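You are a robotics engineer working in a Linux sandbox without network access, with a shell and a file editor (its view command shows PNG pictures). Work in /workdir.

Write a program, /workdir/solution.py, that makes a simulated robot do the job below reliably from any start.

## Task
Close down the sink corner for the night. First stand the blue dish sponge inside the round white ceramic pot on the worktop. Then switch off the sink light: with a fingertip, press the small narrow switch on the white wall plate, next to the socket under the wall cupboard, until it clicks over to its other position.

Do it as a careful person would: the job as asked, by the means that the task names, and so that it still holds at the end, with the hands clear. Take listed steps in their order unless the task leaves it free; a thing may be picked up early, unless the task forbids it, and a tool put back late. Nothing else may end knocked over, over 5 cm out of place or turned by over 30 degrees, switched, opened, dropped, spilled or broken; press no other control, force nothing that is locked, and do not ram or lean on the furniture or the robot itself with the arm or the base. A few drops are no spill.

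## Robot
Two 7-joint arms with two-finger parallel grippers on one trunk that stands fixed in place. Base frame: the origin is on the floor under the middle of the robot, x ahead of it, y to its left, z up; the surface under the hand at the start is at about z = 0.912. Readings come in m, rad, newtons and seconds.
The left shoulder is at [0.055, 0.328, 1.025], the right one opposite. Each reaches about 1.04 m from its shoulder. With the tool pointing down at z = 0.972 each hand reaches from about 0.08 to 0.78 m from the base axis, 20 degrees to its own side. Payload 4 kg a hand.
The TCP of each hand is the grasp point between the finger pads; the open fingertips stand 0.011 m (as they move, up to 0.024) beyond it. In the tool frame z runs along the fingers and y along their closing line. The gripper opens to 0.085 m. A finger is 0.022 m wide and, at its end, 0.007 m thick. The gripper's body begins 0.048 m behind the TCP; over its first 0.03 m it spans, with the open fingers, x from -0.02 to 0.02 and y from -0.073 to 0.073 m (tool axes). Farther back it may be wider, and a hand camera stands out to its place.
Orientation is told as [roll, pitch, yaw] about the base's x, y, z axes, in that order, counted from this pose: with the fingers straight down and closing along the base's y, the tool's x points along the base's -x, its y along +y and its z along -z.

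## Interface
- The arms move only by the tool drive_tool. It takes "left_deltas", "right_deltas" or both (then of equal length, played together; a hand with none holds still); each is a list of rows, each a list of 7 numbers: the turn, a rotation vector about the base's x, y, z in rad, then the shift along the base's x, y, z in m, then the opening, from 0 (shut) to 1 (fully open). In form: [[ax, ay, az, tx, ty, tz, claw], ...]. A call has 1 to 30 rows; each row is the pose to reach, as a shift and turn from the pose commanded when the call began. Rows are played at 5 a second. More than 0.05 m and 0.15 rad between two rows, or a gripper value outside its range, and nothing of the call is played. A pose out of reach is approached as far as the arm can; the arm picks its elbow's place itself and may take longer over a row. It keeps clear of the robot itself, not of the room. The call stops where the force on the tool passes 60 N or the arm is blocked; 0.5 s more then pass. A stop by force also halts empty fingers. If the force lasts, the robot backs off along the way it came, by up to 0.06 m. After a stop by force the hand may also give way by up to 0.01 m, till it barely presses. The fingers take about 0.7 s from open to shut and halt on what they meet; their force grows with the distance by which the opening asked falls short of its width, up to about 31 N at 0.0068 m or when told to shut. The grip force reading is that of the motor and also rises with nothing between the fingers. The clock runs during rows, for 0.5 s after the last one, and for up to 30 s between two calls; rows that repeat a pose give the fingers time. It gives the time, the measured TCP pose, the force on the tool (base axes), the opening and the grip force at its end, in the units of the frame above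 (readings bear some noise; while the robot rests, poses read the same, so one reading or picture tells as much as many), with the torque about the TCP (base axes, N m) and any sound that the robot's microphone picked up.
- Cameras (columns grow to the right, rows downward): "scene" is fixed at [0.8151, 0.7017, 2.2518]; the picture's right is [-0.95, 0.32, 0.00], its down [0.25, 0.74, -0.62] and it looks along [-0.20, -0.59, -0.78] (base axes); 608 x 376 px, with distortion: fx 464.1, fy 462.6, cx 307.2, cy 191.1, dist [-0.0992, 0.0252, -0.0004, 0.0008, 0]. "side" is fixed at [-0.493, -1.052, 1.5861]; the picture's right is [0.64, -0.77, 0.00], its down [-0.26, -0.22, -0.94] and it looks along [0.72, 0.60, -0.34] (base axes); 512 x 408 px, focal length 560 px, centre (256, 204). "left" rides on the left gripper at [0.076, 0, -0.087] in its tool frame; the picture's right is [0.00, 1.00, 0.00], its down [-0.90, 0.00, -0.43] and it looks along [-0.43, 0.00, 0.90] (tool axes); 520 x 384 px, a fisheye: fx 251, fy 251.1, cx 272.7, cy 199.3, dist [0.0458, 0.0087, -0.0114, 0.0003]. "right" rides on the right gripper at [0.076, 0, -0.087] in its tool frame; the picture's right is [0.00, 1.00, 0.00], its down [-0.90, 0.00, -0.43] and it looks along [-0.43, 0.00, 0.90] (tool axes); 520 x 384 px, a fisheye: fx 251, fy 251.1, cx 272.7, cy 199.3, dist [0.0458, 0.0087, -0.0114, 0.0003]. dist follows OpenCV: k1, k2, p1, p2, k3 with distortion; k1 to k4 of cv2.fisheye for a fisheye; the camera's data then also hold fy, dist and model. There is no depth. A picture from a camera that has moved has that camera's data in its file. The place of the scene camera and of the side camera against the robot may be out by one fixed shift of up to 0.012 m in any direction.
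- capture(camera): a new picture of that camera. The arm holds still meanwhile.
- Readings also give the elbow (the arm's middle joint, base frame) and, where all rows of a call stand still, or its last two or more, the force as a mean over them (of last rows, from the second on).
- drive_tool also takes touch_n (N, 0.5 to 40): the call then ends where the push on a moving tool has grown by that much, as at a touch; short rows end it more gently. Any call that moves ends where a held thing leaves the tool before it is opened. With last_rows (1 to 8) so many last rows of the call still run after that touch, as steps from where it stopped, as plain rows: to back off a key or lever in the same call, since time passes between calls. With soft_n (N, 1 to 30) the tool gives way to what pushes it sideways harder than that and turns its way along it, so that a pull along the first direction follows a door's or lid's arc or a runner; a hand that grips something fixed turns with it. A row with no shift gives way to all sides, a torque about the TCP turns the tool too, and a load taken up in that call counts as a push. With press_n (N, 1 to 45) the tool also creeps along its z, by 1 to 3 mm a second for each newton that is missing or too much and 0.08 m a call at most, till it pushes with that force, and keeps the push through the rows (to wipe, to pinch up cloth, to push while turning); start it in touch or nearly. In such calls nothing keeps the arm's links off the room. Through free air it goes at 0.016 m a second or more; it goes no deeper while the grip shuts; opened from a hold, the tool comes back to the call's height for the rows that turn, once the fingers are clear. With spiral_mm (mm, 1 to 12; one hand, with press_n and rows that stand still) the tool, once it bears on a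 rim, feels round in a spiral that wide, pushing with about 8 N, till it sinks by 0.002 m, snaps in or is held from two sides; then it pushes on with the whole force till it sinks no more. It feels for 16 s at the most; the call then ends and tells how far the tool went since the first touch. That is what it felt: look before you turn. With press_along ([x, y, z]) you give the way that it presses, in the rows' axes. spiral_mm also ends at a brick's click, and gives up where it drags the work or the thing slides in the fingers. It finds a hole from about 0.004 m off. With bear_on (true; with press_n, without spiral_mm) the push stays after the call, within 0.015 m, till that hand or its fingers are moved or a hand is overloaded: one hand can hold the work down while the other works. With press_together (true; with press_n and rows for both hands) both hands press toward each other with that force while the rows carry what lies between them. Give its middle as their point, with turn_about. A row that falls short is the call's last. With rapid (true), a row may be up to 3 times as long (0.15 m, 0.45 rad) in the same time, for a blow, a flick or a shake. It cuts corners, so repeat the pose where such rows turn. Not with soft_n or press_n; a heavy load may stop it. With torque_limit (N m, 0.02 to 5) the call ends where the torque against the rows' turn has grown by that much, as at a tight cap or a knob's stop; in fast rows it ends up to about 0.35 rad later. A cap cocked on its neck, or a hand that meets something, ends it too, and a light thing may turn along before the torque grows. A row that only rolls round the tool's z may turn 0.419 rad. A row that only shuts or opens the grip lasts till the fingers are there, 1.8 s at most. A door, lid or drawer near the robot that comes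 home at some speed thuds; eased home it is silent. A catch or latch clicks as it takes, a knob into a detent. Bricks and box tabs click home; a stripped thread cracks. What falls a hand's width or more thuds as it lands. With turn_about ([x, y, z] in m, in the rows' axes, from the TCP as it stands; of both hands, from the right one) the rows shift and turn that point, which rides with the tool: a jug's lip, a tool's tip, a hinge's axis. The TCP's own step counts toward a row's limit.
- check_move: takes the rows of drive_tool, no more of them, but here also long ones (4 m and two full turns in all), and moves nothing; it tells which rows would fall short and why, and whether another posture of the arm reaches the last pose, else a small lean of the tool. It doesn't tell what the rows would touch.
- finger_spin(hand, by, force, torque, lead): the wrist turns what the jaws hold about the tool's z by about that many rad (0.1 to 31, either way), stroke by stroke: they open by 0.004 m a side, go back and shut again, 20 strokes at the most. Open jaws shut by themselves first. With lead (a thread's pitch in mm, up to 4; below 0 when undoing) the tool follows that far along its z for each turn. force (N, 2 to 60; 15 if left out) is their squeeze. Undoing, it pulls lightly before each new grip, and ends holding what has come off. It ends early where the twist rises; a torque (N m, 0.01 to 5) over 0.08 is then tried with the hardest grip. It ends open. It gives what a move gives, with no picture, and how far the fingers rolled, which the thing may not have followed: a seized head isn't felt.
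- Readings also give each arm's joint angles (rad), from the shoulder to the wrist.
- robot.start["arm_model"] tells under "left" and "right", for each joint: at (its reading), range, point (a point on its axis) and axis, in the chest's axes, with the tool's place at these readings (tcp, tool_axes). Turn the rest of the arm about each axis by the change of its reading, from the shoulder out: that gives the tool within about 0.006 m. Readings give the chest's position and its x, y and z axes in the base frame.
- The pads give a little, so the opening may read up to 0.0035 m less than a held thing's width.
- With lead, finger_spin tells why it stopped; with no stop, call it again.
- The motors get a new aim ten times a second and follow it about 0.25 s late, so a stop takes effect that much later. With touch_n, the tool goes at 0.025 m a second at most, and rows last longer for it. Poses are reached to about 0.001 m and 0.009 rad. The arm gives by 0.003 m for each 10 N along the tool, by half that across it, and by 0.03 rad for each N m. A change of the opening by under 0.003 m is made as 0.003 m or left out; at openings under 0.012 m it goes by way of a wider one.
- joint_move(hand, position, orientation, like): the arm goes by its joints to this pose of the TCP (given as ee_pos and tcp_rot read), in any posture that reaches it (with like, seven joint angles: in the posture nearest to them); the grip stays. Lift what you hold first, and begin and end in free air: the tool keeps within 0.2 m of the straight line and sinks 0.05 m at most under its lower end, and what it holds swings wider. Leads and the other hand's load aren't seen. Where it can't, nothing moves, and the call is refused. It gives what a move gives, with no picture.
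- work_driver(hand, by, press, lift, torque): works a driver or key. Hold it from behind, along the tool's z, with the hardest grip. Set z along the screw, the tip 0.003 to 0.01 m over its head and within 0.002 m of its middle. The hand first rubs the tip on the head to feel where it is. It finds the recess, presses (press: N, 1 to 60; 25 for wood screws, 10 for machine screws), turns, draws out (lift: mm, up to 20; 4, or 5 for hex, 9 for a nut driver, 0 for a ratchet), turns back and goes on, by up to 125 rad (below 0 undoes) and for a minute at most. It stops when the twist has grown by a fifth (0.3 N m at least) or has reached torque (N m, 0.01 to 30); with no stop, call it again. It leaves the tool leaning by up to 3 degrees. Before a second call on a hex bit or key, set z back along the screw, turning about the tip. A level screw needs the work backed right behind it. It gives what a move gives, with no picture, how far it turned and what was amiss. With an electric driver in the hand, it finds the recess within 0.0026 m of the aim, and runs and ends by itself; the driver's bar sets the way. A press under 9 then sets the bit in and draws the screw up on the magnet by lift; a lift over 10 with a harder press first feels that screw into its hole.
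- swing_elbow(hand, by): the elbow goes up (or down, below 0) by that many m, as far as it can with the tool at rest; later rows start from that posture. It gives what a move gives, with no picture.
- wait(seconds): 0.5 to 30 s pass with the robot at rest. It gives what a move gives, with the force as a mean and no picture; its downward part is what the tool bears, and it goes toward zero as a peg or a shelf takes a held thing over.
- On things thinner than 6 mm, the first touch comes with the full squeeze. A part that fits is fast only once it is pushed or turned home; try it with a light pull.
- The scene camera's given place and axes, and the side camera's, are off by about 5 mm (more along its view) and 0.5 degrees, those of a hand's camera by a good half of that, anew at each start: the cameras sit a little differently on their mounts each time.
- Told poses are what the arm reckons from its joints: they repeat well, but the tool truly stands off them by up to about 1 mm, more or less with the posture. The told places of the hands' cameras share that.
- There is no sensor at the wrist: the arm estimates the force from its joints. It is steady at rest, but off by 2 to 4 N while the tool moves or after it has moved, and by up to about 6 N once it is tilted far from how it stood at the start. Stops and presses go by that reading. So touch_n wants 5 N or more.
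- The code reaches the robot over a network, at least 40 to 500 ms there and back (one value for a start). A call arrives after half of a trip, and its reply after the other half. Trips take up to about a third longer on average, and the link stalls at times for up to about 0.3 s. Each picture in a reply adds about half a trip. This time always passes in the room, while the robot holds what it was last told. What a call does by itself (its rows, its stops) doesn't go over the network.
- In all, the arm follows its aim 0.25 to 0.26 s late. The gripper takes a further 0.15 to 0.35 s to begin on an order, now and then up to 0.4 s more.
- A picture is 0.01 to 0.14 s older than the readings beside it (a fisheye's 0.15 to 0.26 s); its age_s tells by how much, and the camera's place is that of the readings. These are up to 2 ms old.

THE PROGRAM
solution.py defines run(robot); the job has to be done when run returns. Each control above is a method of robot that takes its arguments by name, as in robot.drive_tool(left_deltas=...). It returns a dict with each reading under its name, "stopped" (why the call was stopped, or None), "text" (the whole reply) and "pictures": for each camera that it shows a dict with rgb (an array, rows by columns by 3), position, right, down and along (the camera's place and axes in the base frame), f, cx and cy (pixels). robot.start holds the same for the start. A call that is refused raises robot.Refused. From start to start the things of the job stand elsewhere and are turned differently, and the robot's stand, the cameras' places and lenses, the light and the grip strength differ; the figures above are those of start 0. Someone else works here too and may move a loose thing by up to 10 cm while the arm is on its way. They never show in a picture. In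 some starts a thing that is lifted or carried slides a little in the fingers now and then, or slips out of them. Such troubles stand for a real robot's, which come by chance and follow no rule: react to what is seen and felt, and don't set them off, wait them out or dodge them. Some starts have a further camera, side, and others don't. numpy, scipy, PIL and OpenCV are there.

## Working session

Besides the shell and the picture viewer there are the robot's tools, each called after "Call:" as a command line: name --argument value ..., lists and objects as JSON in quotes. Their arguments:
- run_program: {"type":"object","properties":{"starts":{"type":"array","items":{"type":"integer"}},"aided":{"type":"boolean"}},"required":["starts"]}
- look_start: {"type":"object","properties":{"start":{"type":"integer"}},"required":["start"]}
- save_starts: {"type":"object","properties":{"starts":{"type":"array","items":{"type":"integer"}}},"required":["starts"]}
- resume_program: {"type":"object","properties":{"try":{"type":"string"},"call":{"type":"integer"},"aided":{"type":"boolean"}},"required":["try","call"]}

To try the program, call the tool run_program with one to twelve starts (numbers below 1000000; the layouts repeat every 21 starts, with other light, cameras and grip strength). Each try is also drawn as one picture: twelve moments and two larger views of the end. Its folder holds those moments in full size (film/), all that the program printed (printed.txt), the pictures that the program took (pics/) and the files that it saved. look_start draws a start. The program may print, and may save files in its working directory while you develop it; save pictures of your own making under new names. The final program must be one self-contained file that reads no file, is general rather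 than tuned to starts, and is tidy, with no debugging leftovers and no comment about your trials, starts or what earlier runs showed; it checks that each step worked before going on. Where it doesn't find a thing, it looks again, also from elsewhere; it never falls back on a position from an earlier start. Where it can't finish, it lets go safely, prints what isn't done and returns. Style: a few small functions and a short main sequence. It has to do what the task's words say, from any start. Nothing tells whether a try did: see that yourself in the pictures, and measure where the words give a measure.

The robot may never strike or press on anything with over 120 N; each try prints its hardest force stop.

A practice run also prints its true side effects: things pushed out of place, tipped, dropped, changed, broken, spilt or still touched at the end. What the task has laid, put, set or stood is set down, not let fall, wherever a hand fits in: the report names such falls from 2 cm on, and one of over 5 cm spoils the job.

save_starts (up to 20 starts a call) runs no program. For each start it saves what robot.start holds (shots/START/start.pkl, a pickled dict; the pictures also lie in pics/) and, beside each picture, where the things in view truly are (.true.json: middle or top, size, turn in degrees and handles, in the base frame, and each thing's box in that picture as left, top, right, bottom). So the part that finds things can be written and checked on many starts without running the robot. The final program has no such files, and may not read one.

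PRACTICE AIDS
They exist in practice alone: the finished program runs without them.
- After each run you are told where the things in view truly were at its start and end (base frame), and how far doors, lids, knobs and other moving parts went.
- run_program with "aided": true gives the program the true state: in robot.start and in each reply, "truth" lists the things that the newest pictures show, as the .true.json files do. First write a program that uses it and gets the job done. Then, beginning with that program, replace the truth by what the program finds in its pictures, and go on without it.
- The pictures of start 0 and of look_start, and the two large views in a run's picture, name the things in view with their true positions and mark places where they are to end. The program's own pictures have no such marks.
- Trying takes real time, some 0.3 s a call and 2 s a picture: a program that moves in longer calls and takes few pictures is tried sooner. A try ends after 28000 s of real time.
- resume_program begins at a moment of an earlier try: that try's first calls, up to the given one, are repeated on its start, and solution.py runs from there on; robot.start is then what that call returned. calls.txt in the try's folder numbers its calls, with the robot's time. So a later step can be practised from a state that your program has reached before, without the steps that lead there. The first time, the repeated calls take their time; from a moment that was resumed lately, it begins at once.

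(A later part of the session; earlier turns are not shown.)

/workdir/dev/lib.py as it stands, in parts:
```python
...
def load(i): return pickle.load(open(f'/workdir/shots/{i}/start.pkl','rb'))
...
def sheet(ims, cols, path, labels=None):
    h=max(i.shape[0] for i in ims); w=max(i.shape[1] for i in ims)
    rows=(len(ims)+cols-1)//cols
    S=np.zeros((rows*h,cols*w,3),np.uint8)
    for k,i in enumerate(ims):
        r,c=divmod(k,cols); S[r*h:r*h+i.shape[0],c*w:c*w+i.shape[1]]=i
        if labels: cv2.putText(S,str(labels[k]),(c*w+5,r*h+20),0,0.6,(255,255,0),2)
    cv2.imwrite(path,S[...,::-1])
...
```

Call:
run_program --starts '[42,43,44,45,46,47,48,51,52,53,54,56]' --aided true

```text
start 42: the program ran to its end; ended at 83 s after 41 calls; force stops 0; side effects: none; picture: runs/008_start42/film.png
truly, at the start (base frame, m): dish sponge middle [0.365, -0.621, 0.958]; sink light switch middle [0.821, -0.477, 1.197], turned to 25.0 degrees (shut -25.0, open 25.0); burner grate middle [0.301, -0.824, 0.931], turned -95.0 degrees; faucet spout middle [0.681, 0.246, 1.171], turned to 0.0 degrees (shut -10.0, open 85.0); front left burner knob middle [0.146, -0.786, 0.832], turned to 0.0 degrees (shut 0.0, open 160.0); left tip-out tray middle [0.299, 0.423, 0.774], turned to -0.0 degrees (shut 0.0, open 42.0); rear left burner knob middle [0.137, -0.88, 0.832], turned to 0.0 degrees (shut 0.0, open 160.0); paper towel roll middle [0.593, 0.705, 1.051], turned -95.0 degrees; dish soap pump middle [0.816, 0.362, 1.17], slid to -0.0 (shut 0.0, open 0.016)
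truly, at the end (base frame, m): dish sponge middle [0.595, -0.589, 0.994]; sink light switch middle [0.821, -0.477, 1.188], turned to -25.0 degrees (shut -25.0, open 25.0); sponge pot middle [0.595, -0.592, 0.964], turned -120.0 degrees; faucet spout middle [0.681, 0.246, 1.171], turned to 0.0 degrees (shut -10.0, open 85.0); left tip-out tray middle [0.299, 0.423, 0.774], turned to -0.0 degrees (shut 0.0, open 42.0); kettle lid middle [0.569, -0.883, 1.083], turned -87.0 degrees; stove kettle middle [0.568, -0.869, 1.058], turned -87.0 degrees; paper towel roll middle [0.593, 0.705, 1.051], turned -95.0 degrees; dish soap pump middle [0.816, 0.362, 1.17], slid to -0.0 (shut 0.0, open 0.016)
truly, parts that move: sink light switch turns from -25 (shut) to 25 (open) degrees: 25 at the start, -25 to 25 on the way, -25 at the end; faucet spout turns from -10 (shut) to 85 (open) degrees: 0 at the start, 0 to 0 on the way, 0 at the end; front left burner knob turns from 0 (shut) to 160 (open) degrees: 0 at the start, 0 to 0 on the way, 0 at the end; left tip-out tray turns from 0 (shut) to 42 (open) degrees: -0 at the start, -0 to -0 on the way, -0 at the end; rear left burner knob turns from 0 (shut) to 160 (open) degrees: 0 at the start, 0 to 0 on the way, 0 at the end; dish soap pump slides from 0 (shut) to 16 (open) mm: -0 at the start, -0 to -0 on the way, -0 at the end; top kitchen drawer slides from 0 (shut) to 360 (open) mm: 0 at the start, 0 to 0 on the way, 0 at the end; second kitchen drawer slides from 0 (shut) to 360 (open) mm: 0 at the start, 0 to 0 on the way, 0 at the end
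in pot True

start 43: the program ran to its end; ended at 66 s after 30 calls; force stops 0; side effects: none; picture: runs/008_start43/film.png
truly, at the start (base frame, m): dish sponge middle [0.387, 0.079, 0.958]; sponge pot top [0.65, 0.008, 0.948], turned 52.0 degrees; sink light switch middle [0.967, 0.129, 1.197], turned to 25.0 degrees (shut -25.0, open 25.0); burner grate middle [0.478, -0.26, 0.931], turned -90.0 degrees; rear left burner knob middle [0.319, -0.33, 0.832], turned to 0.0 degrees (shut 0.0, open 160.0); front left burner knob middle [0.32, -0.235, 0.832], turned to 0.0 degrees (shut 0.0, open 160.0); oven knob middle [0.318, -0.469, 0.832], turned to 0.0 degrees (shut 0.0, open 270.0); kettle lid middle [0.75, -0.297, 1.083], turned -82.0 degrees; stove kettle middle [0.748, -0.282, 1.058], turned -82.0 degrees; right tip-out tray middle [0.369, 0.503, 0.774], turned to -0.0 degrees (shut 0.0, open 42.0); burner grate middle [0.474, -0.68, 0.931], turned -90.0 degrees; rear right burner knob middle [0.317, -0.608, 0.832], turned to 0.0 degrees (shut 0.0, open 160.0); burner grate middle [0.748, -0.282, 0.931], turned -90.0 degrees
truly, at the end (base frame, m): dish sponge middle [0.65, 0.006, 0.994]; sink light switch middle [0.967, 0.129, 1.197], turned to 25.0 degrees (shut -25.0, open 25.0); sponge pot middle [0.65, 0.008, 0.964], turned 52.0 degrees; rear right burner knob middle [0.317, -0.608, 0.832], turned to 0.0 degrees (shut 0.0, open 160.0); front right burner knob middle [0.316, -0.703, 0.832], turned to 0.0 degrees (shut 0.0, open 160.0); oven knob middle [0.318, -0.469, 0.832], turned to 0.0 degrees (shut 0.0, open 270.0); burner grate middle [0.474, -0.68, 0.931], turned -90.0 degrees; kettle lid middle [0.75, -0.297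, 1.083], turned -82.0 degrees; stove kettle middle [0.748, -0.282, 1.058], turned -82.0 degrees
truly, parts that move: sink light switch turns from -25 (shut) to 25 (open) degrees: 25 at the start, 25 to 25 on the way, 25 at the end; rear left burner knob turns from 0 (shut) to 160 (open) degrees: 0 at the start, 0 to 0 on the way, 0 at the end; front left burner knob turns from 0 (shut) to 160 (open) degrees: 0 at the start, 0 to 0 on the way, 0 at the end; oven knob turns from 0 (shut) to 270 (open) degrees: 0 at the start, 0 to 0 on the way, 0 at the end; right tip-out tray turns from 0 (shut) to 42 (open) degrees: -0 at the start, -0 to -0 on the way, -0 at the end; rear right burner knob turns from 0 (shut) to 160 (open) degrees: 0 at the start, 0 to 0 on the way, 0 at the end; front right burner knob turns from 0 (shut) to 160 (open) degrees: 0 at the start, 0 to 0 on the way, 0 at the end; top kitchen drawer slides from 0 (shut) to 360 (open) mm: 0 at the start, 0 to 0 on the way, 0 at the end
in pot True
EXC  (0.003, 0.024), (-0.005, 0))], abs(bearing) / 30 + abs(tilt - 92) / 16, None)
          ^^^^^^^^^^^^^^^^^^^^^^^^^^^^^^^^^^^^^^^^^^^^^^^^^^^^^^^^^^^^^^^^^^^^^^^^^^^^^^^^^^^^^^^^^^^^^^^^^^^^^^^^^^^
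        for bearing, tilt in product((0, -15, 15, -30, 30), (80, 85, 92, 100)))
        ^^^^^^^^^^^^^^^^^^^^^^^^^^^^^^^^^^^^^^^^^^^^^^^^^^^^^^^^^^^^^^^^^^^^^^^
  File "solution.py", line 378, in plan
    raise NoWay("there is no free way for the arm")
<run_path>.NoWay: there is no free way for the arm

start 44: the program ran to its end; ended at 73 s after 38 calls; force stops 0; side effects: none; picture: runs/008_start44/film.png
truly, at the start (base frame, m): dish sponge middle [0.455, -0.642, 0.958]; sponge pot top [0.348, -0.451, 0.948], turned 115.0 degrees; sink light switch middle [0.859, -0.468, 1.197], turned to 25.0 degrees (shut -25.0, open 25.0); sponge pot middle [0.348, -0.451, 0.964], turned 115.0 degrees; faucet spout middle [0.636, 0.234, 1.171], turned to 0.0 degrees (shut -10.0, open 85.0); dish soap pump middle [0.757, 0.365, 1.17], slid to -0.0 (shut 0.0, open 0.016); paper towel roll middle [0.444, 0.726, 1.051], turned -89.0 degrees; dish soap bottle middle [0.767, 0.365, 1.03], turned -89.0 degrees
truly, at the end (base frame, m): dish sponge middle [0.352, -0.45, 0.994]; sink light switch middle [0.859, -0.468, 1.188], turned to -25.0 degrees (shut -25.0, open 25.0); faucet spout middle [0.636, 0.234, 1.171], turned to 0.0 degrees (shut -10.0, open 85.0); dish soap pump middle [0.757, 0.365, 1.17], slid to -0.0 (shut 0.0, open 0.016); paper towel roll middle [0.444, 0.726, 1.051], turned -89.0 degrees; dish soap bottle middle [0.767, 0.365, 1.03], turned -89.0 degrees; sponge pot middle [0.35, -0.451, 0.964], turned 117.0 degrees; kettle lid middle [0.655, -0.901, 1.083], turned -81.0 degrees; stove kettle middle [0.653, -0.886, 1.058], turned -81.0 degrees
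truly, parts that move: sink light switch turns from -25 (shut) to 25 (open) degrees: 25 at the start, -25 to 25 on the way, -25 at the end; faucet spout turns from -10 (shut) to 85 (open) degrees: 0 at the start, 0 to 0 on the way, 0 at the end; dish soap pump slides from 0 (shut) to 16 (open) mm: -0 at the start, -0 to -0 on the way, -0 at the end
in pot True

start 45: the program ran to its end; ended at 78 s after 40 calls; force stops 0; side effects: none; picture: runs/008_start45/film.png
truly, at the start (base frame, m): dish sponge middle [0.474, -0.668, 0.958]; sponge pot top [0.539, -0.403, 0.948], turned 15.0 degrees; paper towel roll middle [0.38, 0.645, 1.051], turned -85.0 degrees; faucet spout middle [0.671, 0.22, 1.171], turned to 0.0 degrees (shut -10.0, open 85.0); left tip-out tray middle [0.265, 0.327, 0.774], turned to -0.0 degrees (shut 0.0, open 42.0); front left burner knob middle [0.326, -0.89, 0.832], turned to 0.0 degrees (shut 0.0, open 160.0); dish soap pump middle [0.784, 0.358, 1.17], slid to -0.0 (shut 0.0, open 0.016); dish soap bottle middle [0.794, 0.359, 1.03], turned -85.0 degrees; burner grate middle [0.486, -0.901, 0.931], turned -85.0 degrees
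truly, at the end (base frame, m): dish sponge middle [0.541, -0.404, 0.994]; sponge pot top [0.54, -0.403, 0.948], turned 14.0 degrees; sink light switch middle [0.936, -0.467, 1.188], turned to -25.0 degrees (shut -25.0, open 25.0); paper towel roll middle [0.38, 0.645, 1.051], turned -85.0 degrees; faucet spout middle [0.671, 0.22, 1.171], turned to 0.0 degrees (shut -10.0, open 85.0); sponge pot middle [0.54, -0.403, 0.964], turned 14.0 degrees; left tip-out tray middle [0.265, 0.327, 0.774], turned to -0.0 degrees (shut 0.0, open 42.0); dish soap pump middle [0.784, 0.358, 1.17], slid to -0.0 (shut 0.0, open 0.016); dish soap bottle middle [0.794, 0.359, 1.03], turned -85.0 degrees
truly, parts that move: faucet spout turns from -10 (shut) to 85 (open) degrees: 0 at the start, 0 to 0 on the way, 0 at the end; left tip-out tray turns from 0 (shut) to 42 (open) degrees: -0 at the start, -0 to -0 on the way, -0 at the end; front left burner knob turns from 0 (shut) to 160 (open) degrees: 0 at the start, 0 to 0 on the way, 0 at the end; dish soap pump slides from 0 (shut) to 16 (open) mm: -0 at the start, -0 to -0 on the way, -0 at the end; right tip-out tray turns from 0 (shut) to 42 (open) degrees: -0 at the start, -0 to -0 on the way, -0 at the end; top kitchen drawer slides from 0 (shut) to 360 (open) mm: 0 at the start, 0 to 0 on the way, 0 at the end; sink light switch turns from -25 (shut) to 25 (open) degrees: 25 at the start, -25 to 25 on the way, -25 at the end; second kitchen drawer slides from 0 (shut) to 360 (open) mm: 0 at the start, 0 to 0 on the way, 0 at the end
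in pot True

start 46: the program ran to its end; ended at 72 s after 38 calls; force stops 0; side effects: none; picture: runs/008_start46/film.png
truly, at the start (base frame, m): dish sponge middle [0.318, -0.449, 0.958]; sponge pot top [0.662, -0.542, 0.948], turned 119.0 degrees; sink light switch middle [0.89, -0.572, 1.197], turned to 25.0 degrees (shut -25.0, open 25.0); paper towel roll middle [0.564, 0.617, 1.051], turned -95.0 degrees; left tip-out tray middle [0.365, 0.326, 0.774], turned to -0.0 degrees (shut 0.0, open 42.0); sponge pot middle [0.662, -0.542, 0.964], turned 119.0 degrees; right tip-out tray middle [0.323, -0.152, 0.774], turned to -0.0 degrees (shut 0.0, open 42.0); faucet spout middle [0.746, 0.151, 1.171], turned to 0.0 degrees (shut -10.0, open 85.0); top kitchen drawer middle [0.462, -0.58, 0.764], slid to 0.0 (shut 0.0, open 0.36)
truly, at the end (base frame, m): dish sponge middle [0.663, -0.541, 0.994]; sponge pot top [0.662, -0.542, 0.948], turned 119.0 degrees; sink light switch middle [0.89, -0.572, 1.188], turned to -25.0 degrees (shut -25.0, open 25.0); sponge pot middle [0.662, -0.542, 0.964], turned 119.0 degrees; paper towel roll middle [0.564, 0.617, 1.051], turned -95.0 degrees; left tip-out tray middle [0.365, 0.326, 0.774], turned to -0.0 degrees (shut 0.0, open 42.0); faucet spout middle [0.746, 0.151, 1.171], turned to 0.0 degrees (shut -10.0, open 85.0); kettle lid middle [0.64, -0.979, 1.083], turned -87.0 degrees; stove kettle middle [0.639, -0.965, 1.058], turned -87.0 degrees
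truly, parts that move: sink light switch turns from -25 (shut) to 25 (open) degrees: 25 at the start, -25 to 25 on the way, -25 at the end; left tip-out tray turns from 0 (shut) to 42 (open) degrees: -0 at the start, -0 to -0 on the way, -0 at the end; right tip-out tray turns from 0 (shut) to 42 (open) degrees: -0 at the start, -0 to -0 on the way, -0 at the end; faucet spout turns from -10 (shut) to 85 (open) degrees: 0 at the start, 0 to 0 on the way, 0 at the end; top kitchen drawer slides from 0 (shut) to 360 (open) mm: 0 at the start, 0 to 0 on the way, 0 at the end; second kitchen drawer slides from 0 (shut) to 360 (open) mm: 0 at the start, 0 to 0 on the way, 0 at the end
in pot True

start 47: the program ran to its end; ended at 78 s after 40 calls; force stops 0; side effects: none; picture: runs/008_start47/film.png
truly, at the start (base frame, m): dish sponge middle [0.551, -0.111, 0.958]; sink light switch middle [1.023, 0.033, 1.197], turned to 25.0 degrees (shut -25.0, open 25.0); burner grate middle [0.549, -0.374, 0.931], turned -88.0 degrees; front left burner knob middle [0.39, -0.354, 0.832], turned to 0.0 degrees (shut 0.0, open 160.0); kettle lid middle [0.821, -0.401, 1.083], turned -80.0 degrees; rear left burner knob middle [0.392, -0.449, 0.832], turned to 0.0 degrees (shut 0.0, open 160.0); stove kettle middle [0.819, -0.386, 1.058], turned -80.0 degrees; right tip-out tray middle [0.412, 0.385, 0.774], turned to -0.0 degrees (shut 0.0, open 42.0); burner grate middle [0.819, -0.386, 0.931], turned -88.0 degrees; oven knob middle [0.396, -0.588, 0.832], turned to 0.0 degrees (shut 0.0, open 270.0)
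truly, at the end (base frame, m): dish sponge middle [0.863, 0.105, 0.994]; sponge pot top [0.865, 0.107, 0.948], turned 16.0 degrees; sink light switch middle [1.023, 0.033, 1.188], turned to -25.0 degrees (shut -25.0, open 25.0); sponge pot middle [0.865, 0.107, 0.964], turned 16.0 degrees; oven knob middle [0.396, -0.588, 0.832], turned to 0.0 degrees (shut 0.0, open 270.0); rear right burner knob middle [0.4, -0.727, 0.832], turned to 0.0 degrees (shut 0.0, open 160.0)
truly, parts that move: sink light switch turns from -25 (shut) to 25 (open) degrees: 25 at the start, -25 to 25 on the way, -25 at the end; front left burner knob turns from 0 (shut) to 160 (open) degrees: 0 at the start, 0 to 0 on the way, 0 at the end; rear left burner knob turns from 0 (shut) to 160 (open) degrees: 0 at the start, 0 to 0 on the way, 0 at the end; right tip-out tray turns from 0 (shut) to 42 (open) degrees: -0 at the start, -0 to -0 on the way, -0 at the end; oven knob turns from 0 (shut) to 270 (open) degrees: 0 at the start, 0 to 0 on the way, 0 at the end; rear right burner knob turns from 0 (shut) to 160 (open) degrees: 0 at the start, 0 to 0 on the way, 0 at the end; top kitchen drawer slides from 0 (shut) to 360 (open) mm: 0 at the start, 0 to 0 on the way, 0 at the end; second kitchen drawer slides from 0 (shut) to 360 (open) mm: 0 at the start, 0 to 0 on the way, 0 at the end
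in pot True

start 48: the program ran to its end; ended at 84 s after 40 calls; force stops 0; side effects: none; picture: runs/008_start48/film.png
truly, at the start (base frame, m): dish sponge middle [0.361, -0.388, 0.958]; sponge pot top [0.537, -0.283, 0.948], turned -146.0 degrees; faucet spout middle [0.601, 0.351, 1.171], turned to 0.0 degrees (shut -10.0, open 85.0); sponge pot middle [0.537, -0.283, 0.964], turned -146.0 degrees; dish soap pump middle [0.725, 0.479, 1.17], slid to -0.0 (shut 0.0, open 0.016); faucet lever middle [0.722, 0.21, 0.996], turned to 0.0 degrees (shut 0.0, open 50.0); dish soap bottle middle [0.735, 0.479, 1.03], turned -90.0 degrees
truly, at the end (base frame, m): dish sponge middle [0.54, -0.287, 0.994]; sponge pot top [0.54, -0.284, 0.948], turned -150.0 degrees; sink light switch middle [0.811, -0.356, 1.188], turned to -25.0 degrees (shut -25.0, open 25.0); sponge pot middle [0.54, -0.284, 0.964], turned -150.0 degrees; paper towel roll middle [0.367, 0.798, 1.051], turned -90.0 degrees; kettle lid middle [0.599, -0.784, 1.083], turned -82.0 degrees; stove kettle middle [0.597, -0.77, 1.058], turned -82.0 degrees
truly, parts that move: faucet spout turns from -10 (shut) to 85 (open) degrees: 0 at the start, 0 to 0 on the way, 0 at the end; dish soap pump slides from 0 (shut) to 16 (open) mm: -0 at the start, -0 to -0 on the way, -0 at the end; faucet lever turns from 0 (shut) to 50 (open) degrees: 0 at the start, 0 to 0 on the way, 0 at the end; sink light switch turns from -25 (shut) to 25 (open) degrees: 25 at the start, -25 to 25 on the way, -25 at the end; front left burner knob turns from 0 (shut) to 160 (open) degrees: 0 at the start, 0 to 0 on the way, 0 at the end
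in pot True

start 51: the program ran to its end; ended at 80 s after 39 calls; force stops 0; side effects: none; picture: runs/008_start51/film.png
truly, at the start (base frame, m): dish sponge middle [0.585, 0.069, 0.958]; sink light switch middle [1.037, 0.015, 1.197], turned to 25.0 degrees (shut -25.0, open 25.0); burner grate middle [0.554, -0.382, 0.931], turned -90.0 degrees; front left burner knob middle [0.395, -0.359, 0.832], turned to 0.0 degrees (shut 0.0, open 160.0); rear left burner knob middle [0.396, -0.454, 0.832], turned to 0.0 degrees (shut 0.0, open 160.0); right tip-out tray middle [0.433, 0.38, 0.774], turned to -0.0 degrees (shut 0.0, open 42.0); oven knob middle [0.397, -0.593, 0.832], turned to 0.0 degrees (shut 0.0, open 270.0)
truly, at the end (base frame, m): dish sponge middle [0.708, 0.087, 0.994]; sink light switch middle [1.037, 0.015, 1.188], turned to -25.0 degrees (shut -25.0, open 25.0); sponge pot middle [0.706, 0.085, 0.964], turned -83.0 degrees; kettle lid middle [0.826, -0.414, 1.083], turned -82.0 degrees; stove kettle middle [0.824, -0.4, 1.058], turned -82.0 degrees; burner grate middle [0.824, -0.4, 0.931], turned -90.0 degrees
truly, parts that move: sink light switch turns from -25 (shut) to 25 (open) degrees: 25 at the start, -25 to 25 on the way, -25 at the end; front left burner knob turns from 0 (shut) to 160 (open) degrees: 0 at the start, 0 to 0 on the way, 0 at the end; rear left burner knob turns from 0 (shut) to 160 (open) degrees: 0 at the start, 0 to 0 on the way, 0 at the end; right tip-out tray turns from 0 (shut) to 42 (open) degrees: -0 at the start, -0 to -0 on the way, -0 at the end; oven knob turns from 0 (shut) to 270 (open) degrees: 0 at the start, 0 to 0 on the way, 0 at the end; top kitchen drawer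 slides from 0 (shut) to 360 (open) mm: 0 at the start, 0 to 0 on the way, 0 at the end; second kitchen drawer slides from 0 (shut) to 360 (open) mm: 0 at the start, 0 to 0 on the way, 0 at the end
in pot True

start 52: the program ran to its end; ended at 60 s after 29 calls; force stops 0; side effects: none; picture: runs/008_start52/film.png
truly, at the start (base frame, m): dish sponge middle [0.609, -0.519, 0.958]; sponge pot top [0.541, -0.301, 0.948], turned 119.0 degrees; left tip-out tray middle [0.368, 0.418, 0.774], turned to -0.0 degrees (shut 0.0, open 42.0); front left burner knob middle [0.352, -0.8, 0.832], turned to 0.0 degrees (shut 0.0, open 160.0); faucet spout middle [0.767, 0.286, 1.171], turned to 0.0 degrees (shut -10.0, open 85.0); burner grate middle [0.511, -0.821, 0.931], turned -89.0 degrees; rear left burner knob middle [0.354, -0.895, 0.832], turned to 0.0 degrees (shut 0.0, open 160.0)
truly, at the end (base frame, m): dish sponge middle [0.54, -0.301, 0.994]; sponge pot top [0.541, -0.301, 0.948], turned 119.0 degrees; sink light switch middle [0.988, -0.417, 1.197], turned to 25.0 degrees (shut -25.0, open 25.0); left tip-out tray middle [0.368, 0.418, 0.774], turned to -0.0 degrees (shut 0.0, open 42.0); sponge pot middle [0.541, -0.301, 0.964], turned 119.0 degrees; faucet spout middle [0.767, 0.286, 1.171], turned to 0.0 degrees (shut -10.0, open 85.0); kettle lid middle [0.784, -0.849, 1.083], turned -81.0 degrees; stove kettle middle [0.781, -0.835, 1.058], turned -81.0 degrees
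truly, parts that move: left tip-out tray turns from 0 (shut) to 42 (open) degrees: -0 at the start, -0 to -0 on the way, -0 at the end; front left burner knob turns from 0 (shut) to 160 (open) degrees: 0 at the start, 0 to 0 on the way, 0 at the end; faucet spout turns from -10 (shut) to 85 (open) degrees: 0 at the start, 0 to 0 on the way, 0 at the end; rear left burner knob turns from 0 (shut) to 160 (open) degrees: 0 at the start, 0 to 0 on the way, 0 at the end; top kitchen drawer slides from 0 (shut) to 360 (open) mm: 0 at the start, 0 to 0 on the way, 0 at the end; sink light switch turns from -25 (shut) to 25 (open) degrees: 25 at the start, 25 to 25 on the way, 25 at the end; second kitchen drawer slides from 0 (shut) to 360 (open) mm: 0 at the start, 0 to 0 on the way, 0 at the end; right tip-out tray turns from 0 (shut) to 42 (open) degrees: -0 at the start, -0 to -0 on the way, -0 at the end
in pot True
EXC  (0.003, 0.024), (-0.005, 0))], abs(bearing) / 30 + abs(tilt - 92) / 16, None)
          ^^^^^^^^^^^^^^^^^^^^^^^^^^^^^^^^^^^^^^^^^^^^^^^^^^^^^^^^^^^^^^^^^^^^^^^^^^^^^^^^^^^^^^^^^^^^^^^^^^^^^^^^^^^
        for bearing, tilt in product((0, -15, 15, -30, 30), (80, 85, 92, 100)))
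        ^^^^^^^^^^^^^^^^^^^^^^^^^^^^^^^^^^^^^^^^^^^^^^^^^^^^^^^^^^^^^^^^^^^^^^^
  File "solution.py", line 378, in plan
    raise NoWay("there is no free way for the arm")
<run_path>.NoWay: there is no free way for the arm

start 53: the program ran to its end; ended at 72 s after 38 calls; force stops 0; side effects: none; picture: runs/008_start53/film.png
truly, at the start (base frame, m): dish sponge middle [0.536, -0.066, 0.958]; sink light switch middle [0.976, -0.038, 1.197], turned to 25.0 degrees (shut -25.0, open 25.0); burner grate middle [0.451, -0.377, 0.931], turned -96.0 degrees; front left burner knob middle [0.296, -0.336, 0.832], turned to 0.0 degrees (shut 0.0, open 160.0); rear left burner knob middle [0.285, -0.43, 0.832], turned to 0.0 degrees (shut 0.0, open 160.0); right tip-out tray middle [0.418, 0.393, 0.774], turned to -0.0 degrees (shut 0.0, open 42.0); kettle lid middle [0.717, -0.44, 1.083], turned -88.0 degrees; stove kettle middle [0.717, -0.426, 1.058], turned -88.0 degrees; oven knob middle [0.271, -0.569, 0.832], turned to 0.0 degrees (shut 0.0, open 270.0); burner grate middle [0.717, -0.426, 0.931], turned -96.0 degrees; sponge pot middle [0.695, -0.113, 0.964], turned 162.0 degrees
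truly, at the end (base frame, m): dish sponge middle [0.691, -0.113, 0.994]; sink light switch middle [0.976, -0.038, 1.188], turned to -25.0 degrees (shut -25.0, open 25.0); sponge pot middle [0.695, -0.113, 0.964], turned 162.0 degrees; kettle lid middle [0.717, -0.44, 1.083], turned -88.0 degrees; stove kettle middle [0.717, -0.426, 1.058], turned -88.0 degrees; burner grate middle [0.717, -0.426, 0.931], turned -96.0 degrees
truly, parts that move: sink light switch turns from -25 (shut) to 25 (open) degrees: 25 at the start, -25 to 25 on the way, -25 at the end; front left burner knob turns from 0 (shut) to 160 (open) degrees: 0 at the start, 0 to 0 on the way, 0 at the end; rear left burner knob turns from 0 (shut) to 160 (open) degrees: 0 at the start, 0 to 0 on the way, 0 at the end; right tip-out tray turns from 0 (shut) to 42 (open) degrees: -0 at the start, -0 to -0 on the way, -0 at the end; oven knob turns from 0 (shut) to 270 (open) degrees: 0 at the start, 0 to 0 on the way, 0 at the end; top kitchen drawer slides from 0 (shut) to 360 (open) mm: 0 at the start, 0 to 0 on the way, 0 at the end; second kitchen drawer slides from 0 (shut) to 360 (open) mm: 0 at the start, 0 to 0 on the way, 0 at the end
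in pot True

start 54: the program ran to its end; ended at 45 s after 17 calls; force stops 0; side effects: blue sponge is still touched; picture: runs/008_start54/film.png
truly, at the start (base frame, m): dish sponge middle [0.49, -0.313, 0.958]; sink light switch middle [0.863, -0.35, 1.197], turned to 25.0 degrees (shut -25.0, open 25.0); faucet spout middle [0.629, 0.348, 1.171], turned to 0.0 degrees (shut -10.0, open 85.0); sponge pot middle [0.587, -0.51, 0.964], turned 23.0 degrees; dish soap pump middle [0.748, 0.481, 1.17], slid to -0.0 (shut 0.0, open 0.016); left tip-out tray middle [0.228, 0.474, 0.774], turned to -0.0 degrees (shut 0.0, open 42.0); faucet lever middle [0.754, 0.213, 0.996], turned to 0.0 degrees (shut 0.0, open 50.0); dish soap bottle middle [0.758, 0.482, 1.03], turned -88.0 degrees
truly, at the end (base frame, m): dish sponge middle [0.436, -0.582, 1.084]; sink light switch middle [0.863, -0.35, 1.197], turned to 25.0 degrees (shut -25.0, open 25.0); sponge pot middle [0.587, -0.51, 0.964], turned 23.0 degrees; burner grate middle [0.393, -0.762, 0.931], turned -88.0 degrees; stove kettle middle [0.663, -0.772, 1.058], turned -80.0 degrees; kettle lid middle [0.666, -0.786, 1.083], turned -80.0 degrees; burner grate middle [0.663, -0.772, 0.931], turned -88.0 degrees; paper towel roll middle [0.394, 0.788, 1.051], turned -88.0 degrees; left tip-out tray middle [0.228, 0.474, 0.774], turned to -0.0 degrees (shut 0.0, open 42.0)
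truly, parts that move: sink light switch turns from -25 (shut) to 25 (open) degrees: 25 at the start, 25 to 25 on the way, 25 at the end; faucet spout turns from -10 (shut) to 85 (open) degrees: 0 at the start, 0 to 0 on the way, 0 at the end; dish soap pump slides from 0 (shut) to 16 (open) mm: -0 at the start, -0 to -0 on the way, -0 at the end; left tip-out tray turns from 0 (shut) to 42 (open) degrees: -0 at the start, -0 to -0 on the way, -0 at the end; faucet lever turns from 0 (shut) to 50 (open) degrees: 0 at the start, 0 to 0 on the way, 0 at the end; right tip-out tray turns from 0 (shut) to 42 (open) degrees: -0 at the start, -0 to -0 on the way, -0 at the end
EXC Traceback (most recent call last):
  File "solution.py", line 590, in run
    try: _run(Proxy(robot))
         ~~~~^^^^^^^^^^^^^^
  File "solution.py", line 537, in run
    set_down(job, lambda job: seats_in(job.pot))
    ~~~~~~~~^^^^^^^^^^^^^^^^^^^^^^^^^^^^^^^^^^^^
  File "solution.py", line 499, in set_down
    raise Failed("the pot is no longer where it was")
<run_path>.Failed: the pot is no longer where it was

start 56: the program ran to its end; ended at 79 s after 42 calls; force stops 0; side effects: none; picture: runs/008_start56/film.png
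truly, at the start (base frame, m): dish sponge middle [0.327, -0.288, 0.958]; sponge pot top [0.743, -0.404, 0.948], turned 149.0 degrees; sink light switch middle [0.9, -0.259, 1.197], turned to 25.0 degrees (shut -25.0, open 25.0); faucet spout middle [0.614, 0.42, 1.171], turned to 0.0 degrees (shut -10.0, open 85.0); sponge pot middle [0.743, -0.404, 0.964], turned 149.0 degrees; top kitchen drawer middle [0.483, -0.353, 0.764], slid to 0.0 (shut 0.0, open 0.36); faucet lever middle [0.749, 0.294, 0.996], turned to 0.0 degrees (shut 0.0, open 50.0); burner grate middle [0.463, -0.706, 0.931], turned -83.0 degrees; dish soap pump middle [0.723, 0.561, 1.17], slid to -0.0 (shut 0.0, open 0.016); left tip-out tray middle [0.205, 0.515, 0.774], turned to -0.0 degrees (shut 0.0, open 42.0); dish soap bottle middle [0.733, 0.563, 1.03], turned -83.0 degrees; stove kettle middle [0.734, -0.694, 1.058], turned -75.0 degrees; kettle lid middle [0.738, -0.708, 1.083], turned -75.0 degrees
truly, at the end (base frame, m): dish sponge middle [0.742, -0.402, 0.994]; sponge pot top [0.743, -0.404, 0.948], turned 149.0 degrees; sink light switch middle [0.9, -0.259, 1.188], turned to -25.0 degrees (shut -25.0, open 25.0); sponge pot middle [0.743, -0.404, 0.964], turned 149.0 degrees; paper towel roll middle [0.339, 0.839, 1.051], turned -83.0 degrees; left tip-out tray middle [0.205, 0.515, 0.774], turned to -0.0 degrees (shut 0.0, open 42.0); kettle lid middle [0.738, -0.708, 1.083], turned -75.0 degrees; stove kettle middle [0.734, -0.694, 1.058], turned -75.0 degrees
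truly, parts that move: sink light switch turns from -25 (shut) to 25 (open) degrees: 25 at the start, -25 to 25 on the way, -25 at the end; faucet spout turns from -10 (shut) to 85 (open) degrees: 0 at the start, 0 to 0 on the way, 0 at the end; top kitchen drawer slides from 0 (shut) to 360 (open) mm: 0 at the start, 0 to 0 on the way, 0 at the end; faucet lever turns from 0 (shut) to 50 (open) degrees: 0 at the start, 0 to 0 on the way, 0 at the end; dish soap pump slides from 0 (shut) to 16 (open) mm: -0 at the start, -0 to -0 on the way, -0 at the end; left tip-out tray turns from 0 (shut) to 42 (open) degrees: -0 at the start, -0 to -0 on the way, -0 at the end; front left burner knob turns from 0 (shut) to 160 (open) degrees: 0 at the start, 0 to 0 on the way, 0 at the end; right tip-out tray turns from 0 (shut) to 42 (open) degrees: -0 at the start, -0 to -0 on the way, -0 at the end
in pot True
```

```bash
cd /workdir; cat > dev/see.sh <<'E'
for d in "$@"; do echo -n "${d##*_start}: "; grep SEE $d/trace.txt | sed -e 's/SEE find_//; s/ err//; s/array//; s/ seen 1.00//; s/sum /q/; s/[()]//g; s/\.,/,/g; s/\.\]/]/g; s/\. / /g; s/  */ /g; s/\[ /[/g' | tr '\n' '|'; echo; done
E
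bash dev/see.sh runs/008*; tail -n 22 runs/008_start43/trace.txt | head -14| cut -c1-200;  tail -n 18 runs/008_start52/trace.txt | head -10| cut -c1-200; grep -A14 'pick_up/grip' runs/008_start48/trace.txt | cut -c1-200
python - <<'E'
import sys; sys.path.insert(0,'dev')
from lib import *
ims=[];lab=[]
for r,ks in (('48',(4,5,6,7,8,9)),('44',(6,7,8)),('54',(1,2,6))):
    L=pickle.load(open(f'runs/008_start{r}/log.pkl','rb'))
    for k in ks: ims.append(L[k][2]['pictures'][L[k][1]]['rgb']); lab.append(f'{r} {k}')
sheet(ims,3,'dev/log.png',lab)
E
```

```text
42: kitchen [-13 -8 -1193] 85.05905|pot None q0.58|sponge [-2, -3, 0], -2 [1.4, 9.7, 2.5]|pot None q0.58|pot [2, -0], 1 q0.78|sponge [3, 0, 0], 0 [0.9, 10.9, 2.2]|pot [2, 2], 1 q0.93|plate [-1 4 -1] q0.81|
43: kitchen [-20 4 -1193] 75.4751|pot [2, -0], 0 q0.87|sponge [-1, -2, 0], 2 [2.8, 17.4, 8.5]|sponge [2, 0, 0], 2 [2.5, 13.3, 7.2]|pot [-0, -1], 0 q0.91|plate [-2 0 -1] q0.85|
44: kitchen [7.000e+00 1.000e+00 -1.193e+03] 73.70636|pot [2, 6], 3 q0.98|sponge [2, 6, 0], 1 [1.7, 8.7, 6.2]|sponge [0, 6, 0], 0 [1.5, 16.2, 7.6]|pot [6, 3], 1 q0.99|plate [5 7 -0] q0.83|
45: kitchen [0.95 -0.461 0 ] 73.54251|pot [0, -0], -2 q0.91|sponge [2, -6, 0], 0 [1.1, 11.3, 3.0]|sponge [-2, 1, 0], -1 [1.1, 15.7, 7.2]|pot [3, -1], 1 q0.94|plate [0 -1 0] q0.86|
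46: kitchen [4 -6 -1193] 73.249146|pot [-1, -1], 0 q0.88|sponge [-2, 6, 0], 6 [4.9, 17.6, 9.4]|sponge [-1, 0, 0], 0 [2.7, 11.2, 7.3]|pot [-1, 1], -3 q0.94|plate [3 -1 -2] q0.73|
47: kitchen [-4 -2 -1193] 63.167225|pot [0.867 0.107 1.016] q0.70 seen 0.86|sponge [4, -0, 0], -1 [2.7, 11.9, 7.4]|sponge [5, 0, 0], 0 [2.6, 13.7, 5.6]|pot [2, 1], -1 q0.90|plate [6 0 1] q0.81|
48: kitchen [0.819 -0.356 0 ] 76.13467|pot [5, -5], 1 q0.83|sponge [5, -5, 0], 1 [2.2, 14.4, 7.5]|sponge [6, 4, 0], -1 [3.5, 14.6, 7.6]|pot [6, -2], -4 q0.90|plate [-2 -5 4] q0.83|
51: kitchen [4 -4 -1193] 71.822975|pot [0, 3], 0 q0.88|sponge [1, 4, 0], 0 [2.2, 11.8, 7.3]|sponge [-0, 3, 0], 0 [2.0, 13.3, 6.9]|pot [0, 3], 0 q0.92|plate [2 2 0] q0.85|
52: kitchen [0.986 -0.425 0 ] 80.09404|pot [-1, -3], 1 q0.94|sponge [-0, -2, 0], 0 [2.7, 11.2, 6.2]|sponge [-1, -1, 0], -1 [2.1, 15.1, 6.5]|pot [-1, -1], -4 q0.98|plate [3 -2 -3] q0.83|
53: kitchen [-2 -5 -1193] 64.39296|pot [-1, 0], -2 q0.86|sponge [4, -2, 0], -4 [4.5, 17.5, 9.1]|sponge [-0, -2, 0], 1 [3.2, 15.6, 7.8]|pot [-2, 0], 1 q0.94|plate [2 0 -3] q0.83|
54: kitchen [-11 -14 -1193] 72.20468|pot [5, 0], 1 q0.84|sponge [3, 6, 0], 1 [1.9, 10.1, 5.7]|sponge [-6, -3, 0], 0 [1.1, 11.9, 3.2]|pot None q0.67 seen 0.81|
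56: kitchen [8 -6 -1193] 67.41408|pot None q0.64|sponge [1, 3, 0], -2 [3.3, 17.4, 8.9]|pot [3, 1], 2 q0.76|sponge [-0, 6, 0], -1 [2.6, 12.6, 4.3]|pot [3, -1], 1 q0.85|plate [5 1 0] q0.87|
  pic7 set_down [0.65, 0.005, 1.08]
  c22 54.6 set_down [0.6498, 0.0075, 1.039] (-38, 45) F[-1.7, -0.7, -0.4] g0.0536/2.1 q[ 0.2  0.5 -0.3  1.6 -0.1  0.3  0.4]
  pic8 set_down [0.65, 0.005, 0.993]
  c24 56.4 set_down/grip [0.6498, 0.0075, 1.039] (-39, 45) F[-1.6, -0.7, -1.3] g0.0787/0.1 q[ 0.2  0.5 -0.3  1.6 -0.1  0.3  0.4]
  c25 59.3 set_down [0.6052, 0.0416, 1.1639] (-38, 45) F[-1.5, -0.9, -1.0] g0.0784/0.1 q[ 0.2  0.2 -0.3  1.5 -0.2  0.6  0.3]
  c26 60.6 set_down/grip [0.6051, 0.0418, 1.164] (-38, 45) F[-1.4, -1.1, -1.4] g0.0853/0.2 q[ 0.2  0.2 -0.3  1.5 -0.2  0.6  0.3]
  pic9  [0.65, 0.006, 0.994]
in pot True
  c28 62.8 press_switch/grip [0.6051, 0.0417, 1.164] (-38, 45) F[-1.5, -1.2, -1.1] g0.0/17.4 q[ 0.2  0.2 -0.3  1.5 -0.2  0.6  0.3]
  plan 95/210 min 0.2 0.2s
  c29 65.4 press_switch/look_at [0.7925, 0.1329, 1.1907] (-7, 88) F[-2.9, -0.6, -0.8] g0.0/16.6 q[ 0.5  0.5  0.2  1.7 -0.3 -0.6  0.2]
  pic10 press_switch/look_at [0.65, 0.006, 0.994]
SEE find_plate err [-2.  0. -1.] sum 0.85 seen 1.00
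  plan 0/140 min inf 0.2s
  c24 49.6 set_down/grip [0.5159, -0.2507, 1.1541] (-66, 45) F[0.1, 1.4, 0.0] g0.0852/0.1 q[ 0.7  0.4  0.   1.4  0.7  1.6 -1.8]
  pic9  [0.54, -0.301, 0.994]
in pot True
  c26 52.1 press_switch/grip [0.5159, -0.2507, 1.1541] (-66, 45) F[0.1, 1.3, 0.1] g0.0/30.1 q[ 0.7  0.4  0.   1.4  0.7  1.6 -1.8]
  plan 101/210 min 0.1 0.2s
  c27 55.0 press_switch/look_at [0.5368, -0.4367, 1.1497] (-89, 0) F[0.7, 1.0, -0.1] g0.0/30.5 q[-0.1  0.4  0.2  1.  -0.1  1.7 -1.3]
  c28 59.7 press_switch/look_at [0.8218, -0.4362, 1.1903] (-3, 88) F[-0.4, 1.2, 0.6] g0.0/30.0 q[ 0.5  0.8  1.2  1.7  0.5 -0.9 -1.1]
  pic10 press_switch/look_at [0.54, -0.301, 0.994]
SEE find_plate err [ 3. -2. -3.] sum 0.83 seen 1.00
  plan 0/140 min inf 0.1s
  c13 42.0 pick_up/grip [0.3666, -0.3842, 0.9921] (53, 45) F[-0.6, 2.1, 2.2] g0.0131/10.1 q[ 1.1 -0.8  1.4  2.2  0.1  0.8  1.2]
  pic5 pick_up [0.362, -0.388, 0.958]
  c15 44.7 pick_up [0.3673, -0.3834, 1.1173] (53, 45) F[1.3, 2.9, 0.2] g0.0128/10.3 q[ 1.  -0.7  1.2  2.  -0.1  1.1  1.1]
  plan 14/42 min 0.4 0.1s
  c16 46.4 set_down [0.4182, -0.3762, 1.117] (36, 45) F[-0.4, 2.8, 1.8] g0.0128/10.0 q[ 0.9 -0.6  1.1  2.1 -0.1  0.8  0.9]
  pic6 set_down [0.413, -0.379, 1.083]
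SEE find_pot err (array([ 6., -2.]), -4) sum 0.90 seen 1.00
  plan 14/42 min 0.4 0.1s
  c18 49.3 set_down [0.5438, -0.2846, 1.1184] (30, 45) F[0.6, 2.2, -0.2] g0.0128/9.9 q[ 1.4 -0.2  1.4  1.9 -0.4  0.6  0.9]
  pic7 set_down [0.539, -0.287, 1.084]
  c20 52.6 set_down [0.5432, -0.286, 1.027] (30, 45) F[0.5, 2.1, 2.2] g0.0128/10.0 q[ 1.8 -0.4  1.8  2.1 -0.3  0.3  0.9]
  pic8 set_down [0.538, -0.288, 0.994]
  c22 54.5 set_down/grip [0.5429, -0.2857, 1.027] (30, 45) F[-0.4, 3.1, 1.3] g0.034/0.1 q[ 1.8 -0.4  1.8  2.1 -0.3  0.3  0.9]
  c23 57.5 set_down [0.4948, -0.3144, 1.1541] (30, 45) F[0.2, 1.4, 0.7] g0.034/0.0 q[ 1.  -0.3  1.   1.9 -0.3  0.7  0.8]
  c24 59.5 set_down/grip [0.4948, -0.3143, 1.1538] (30, 45) F[0.2, 1.3, 0.8] g0.0851/0.0 q[ 1.  -0.3  1.   1.9 -0.3  0.7  0.8]
```

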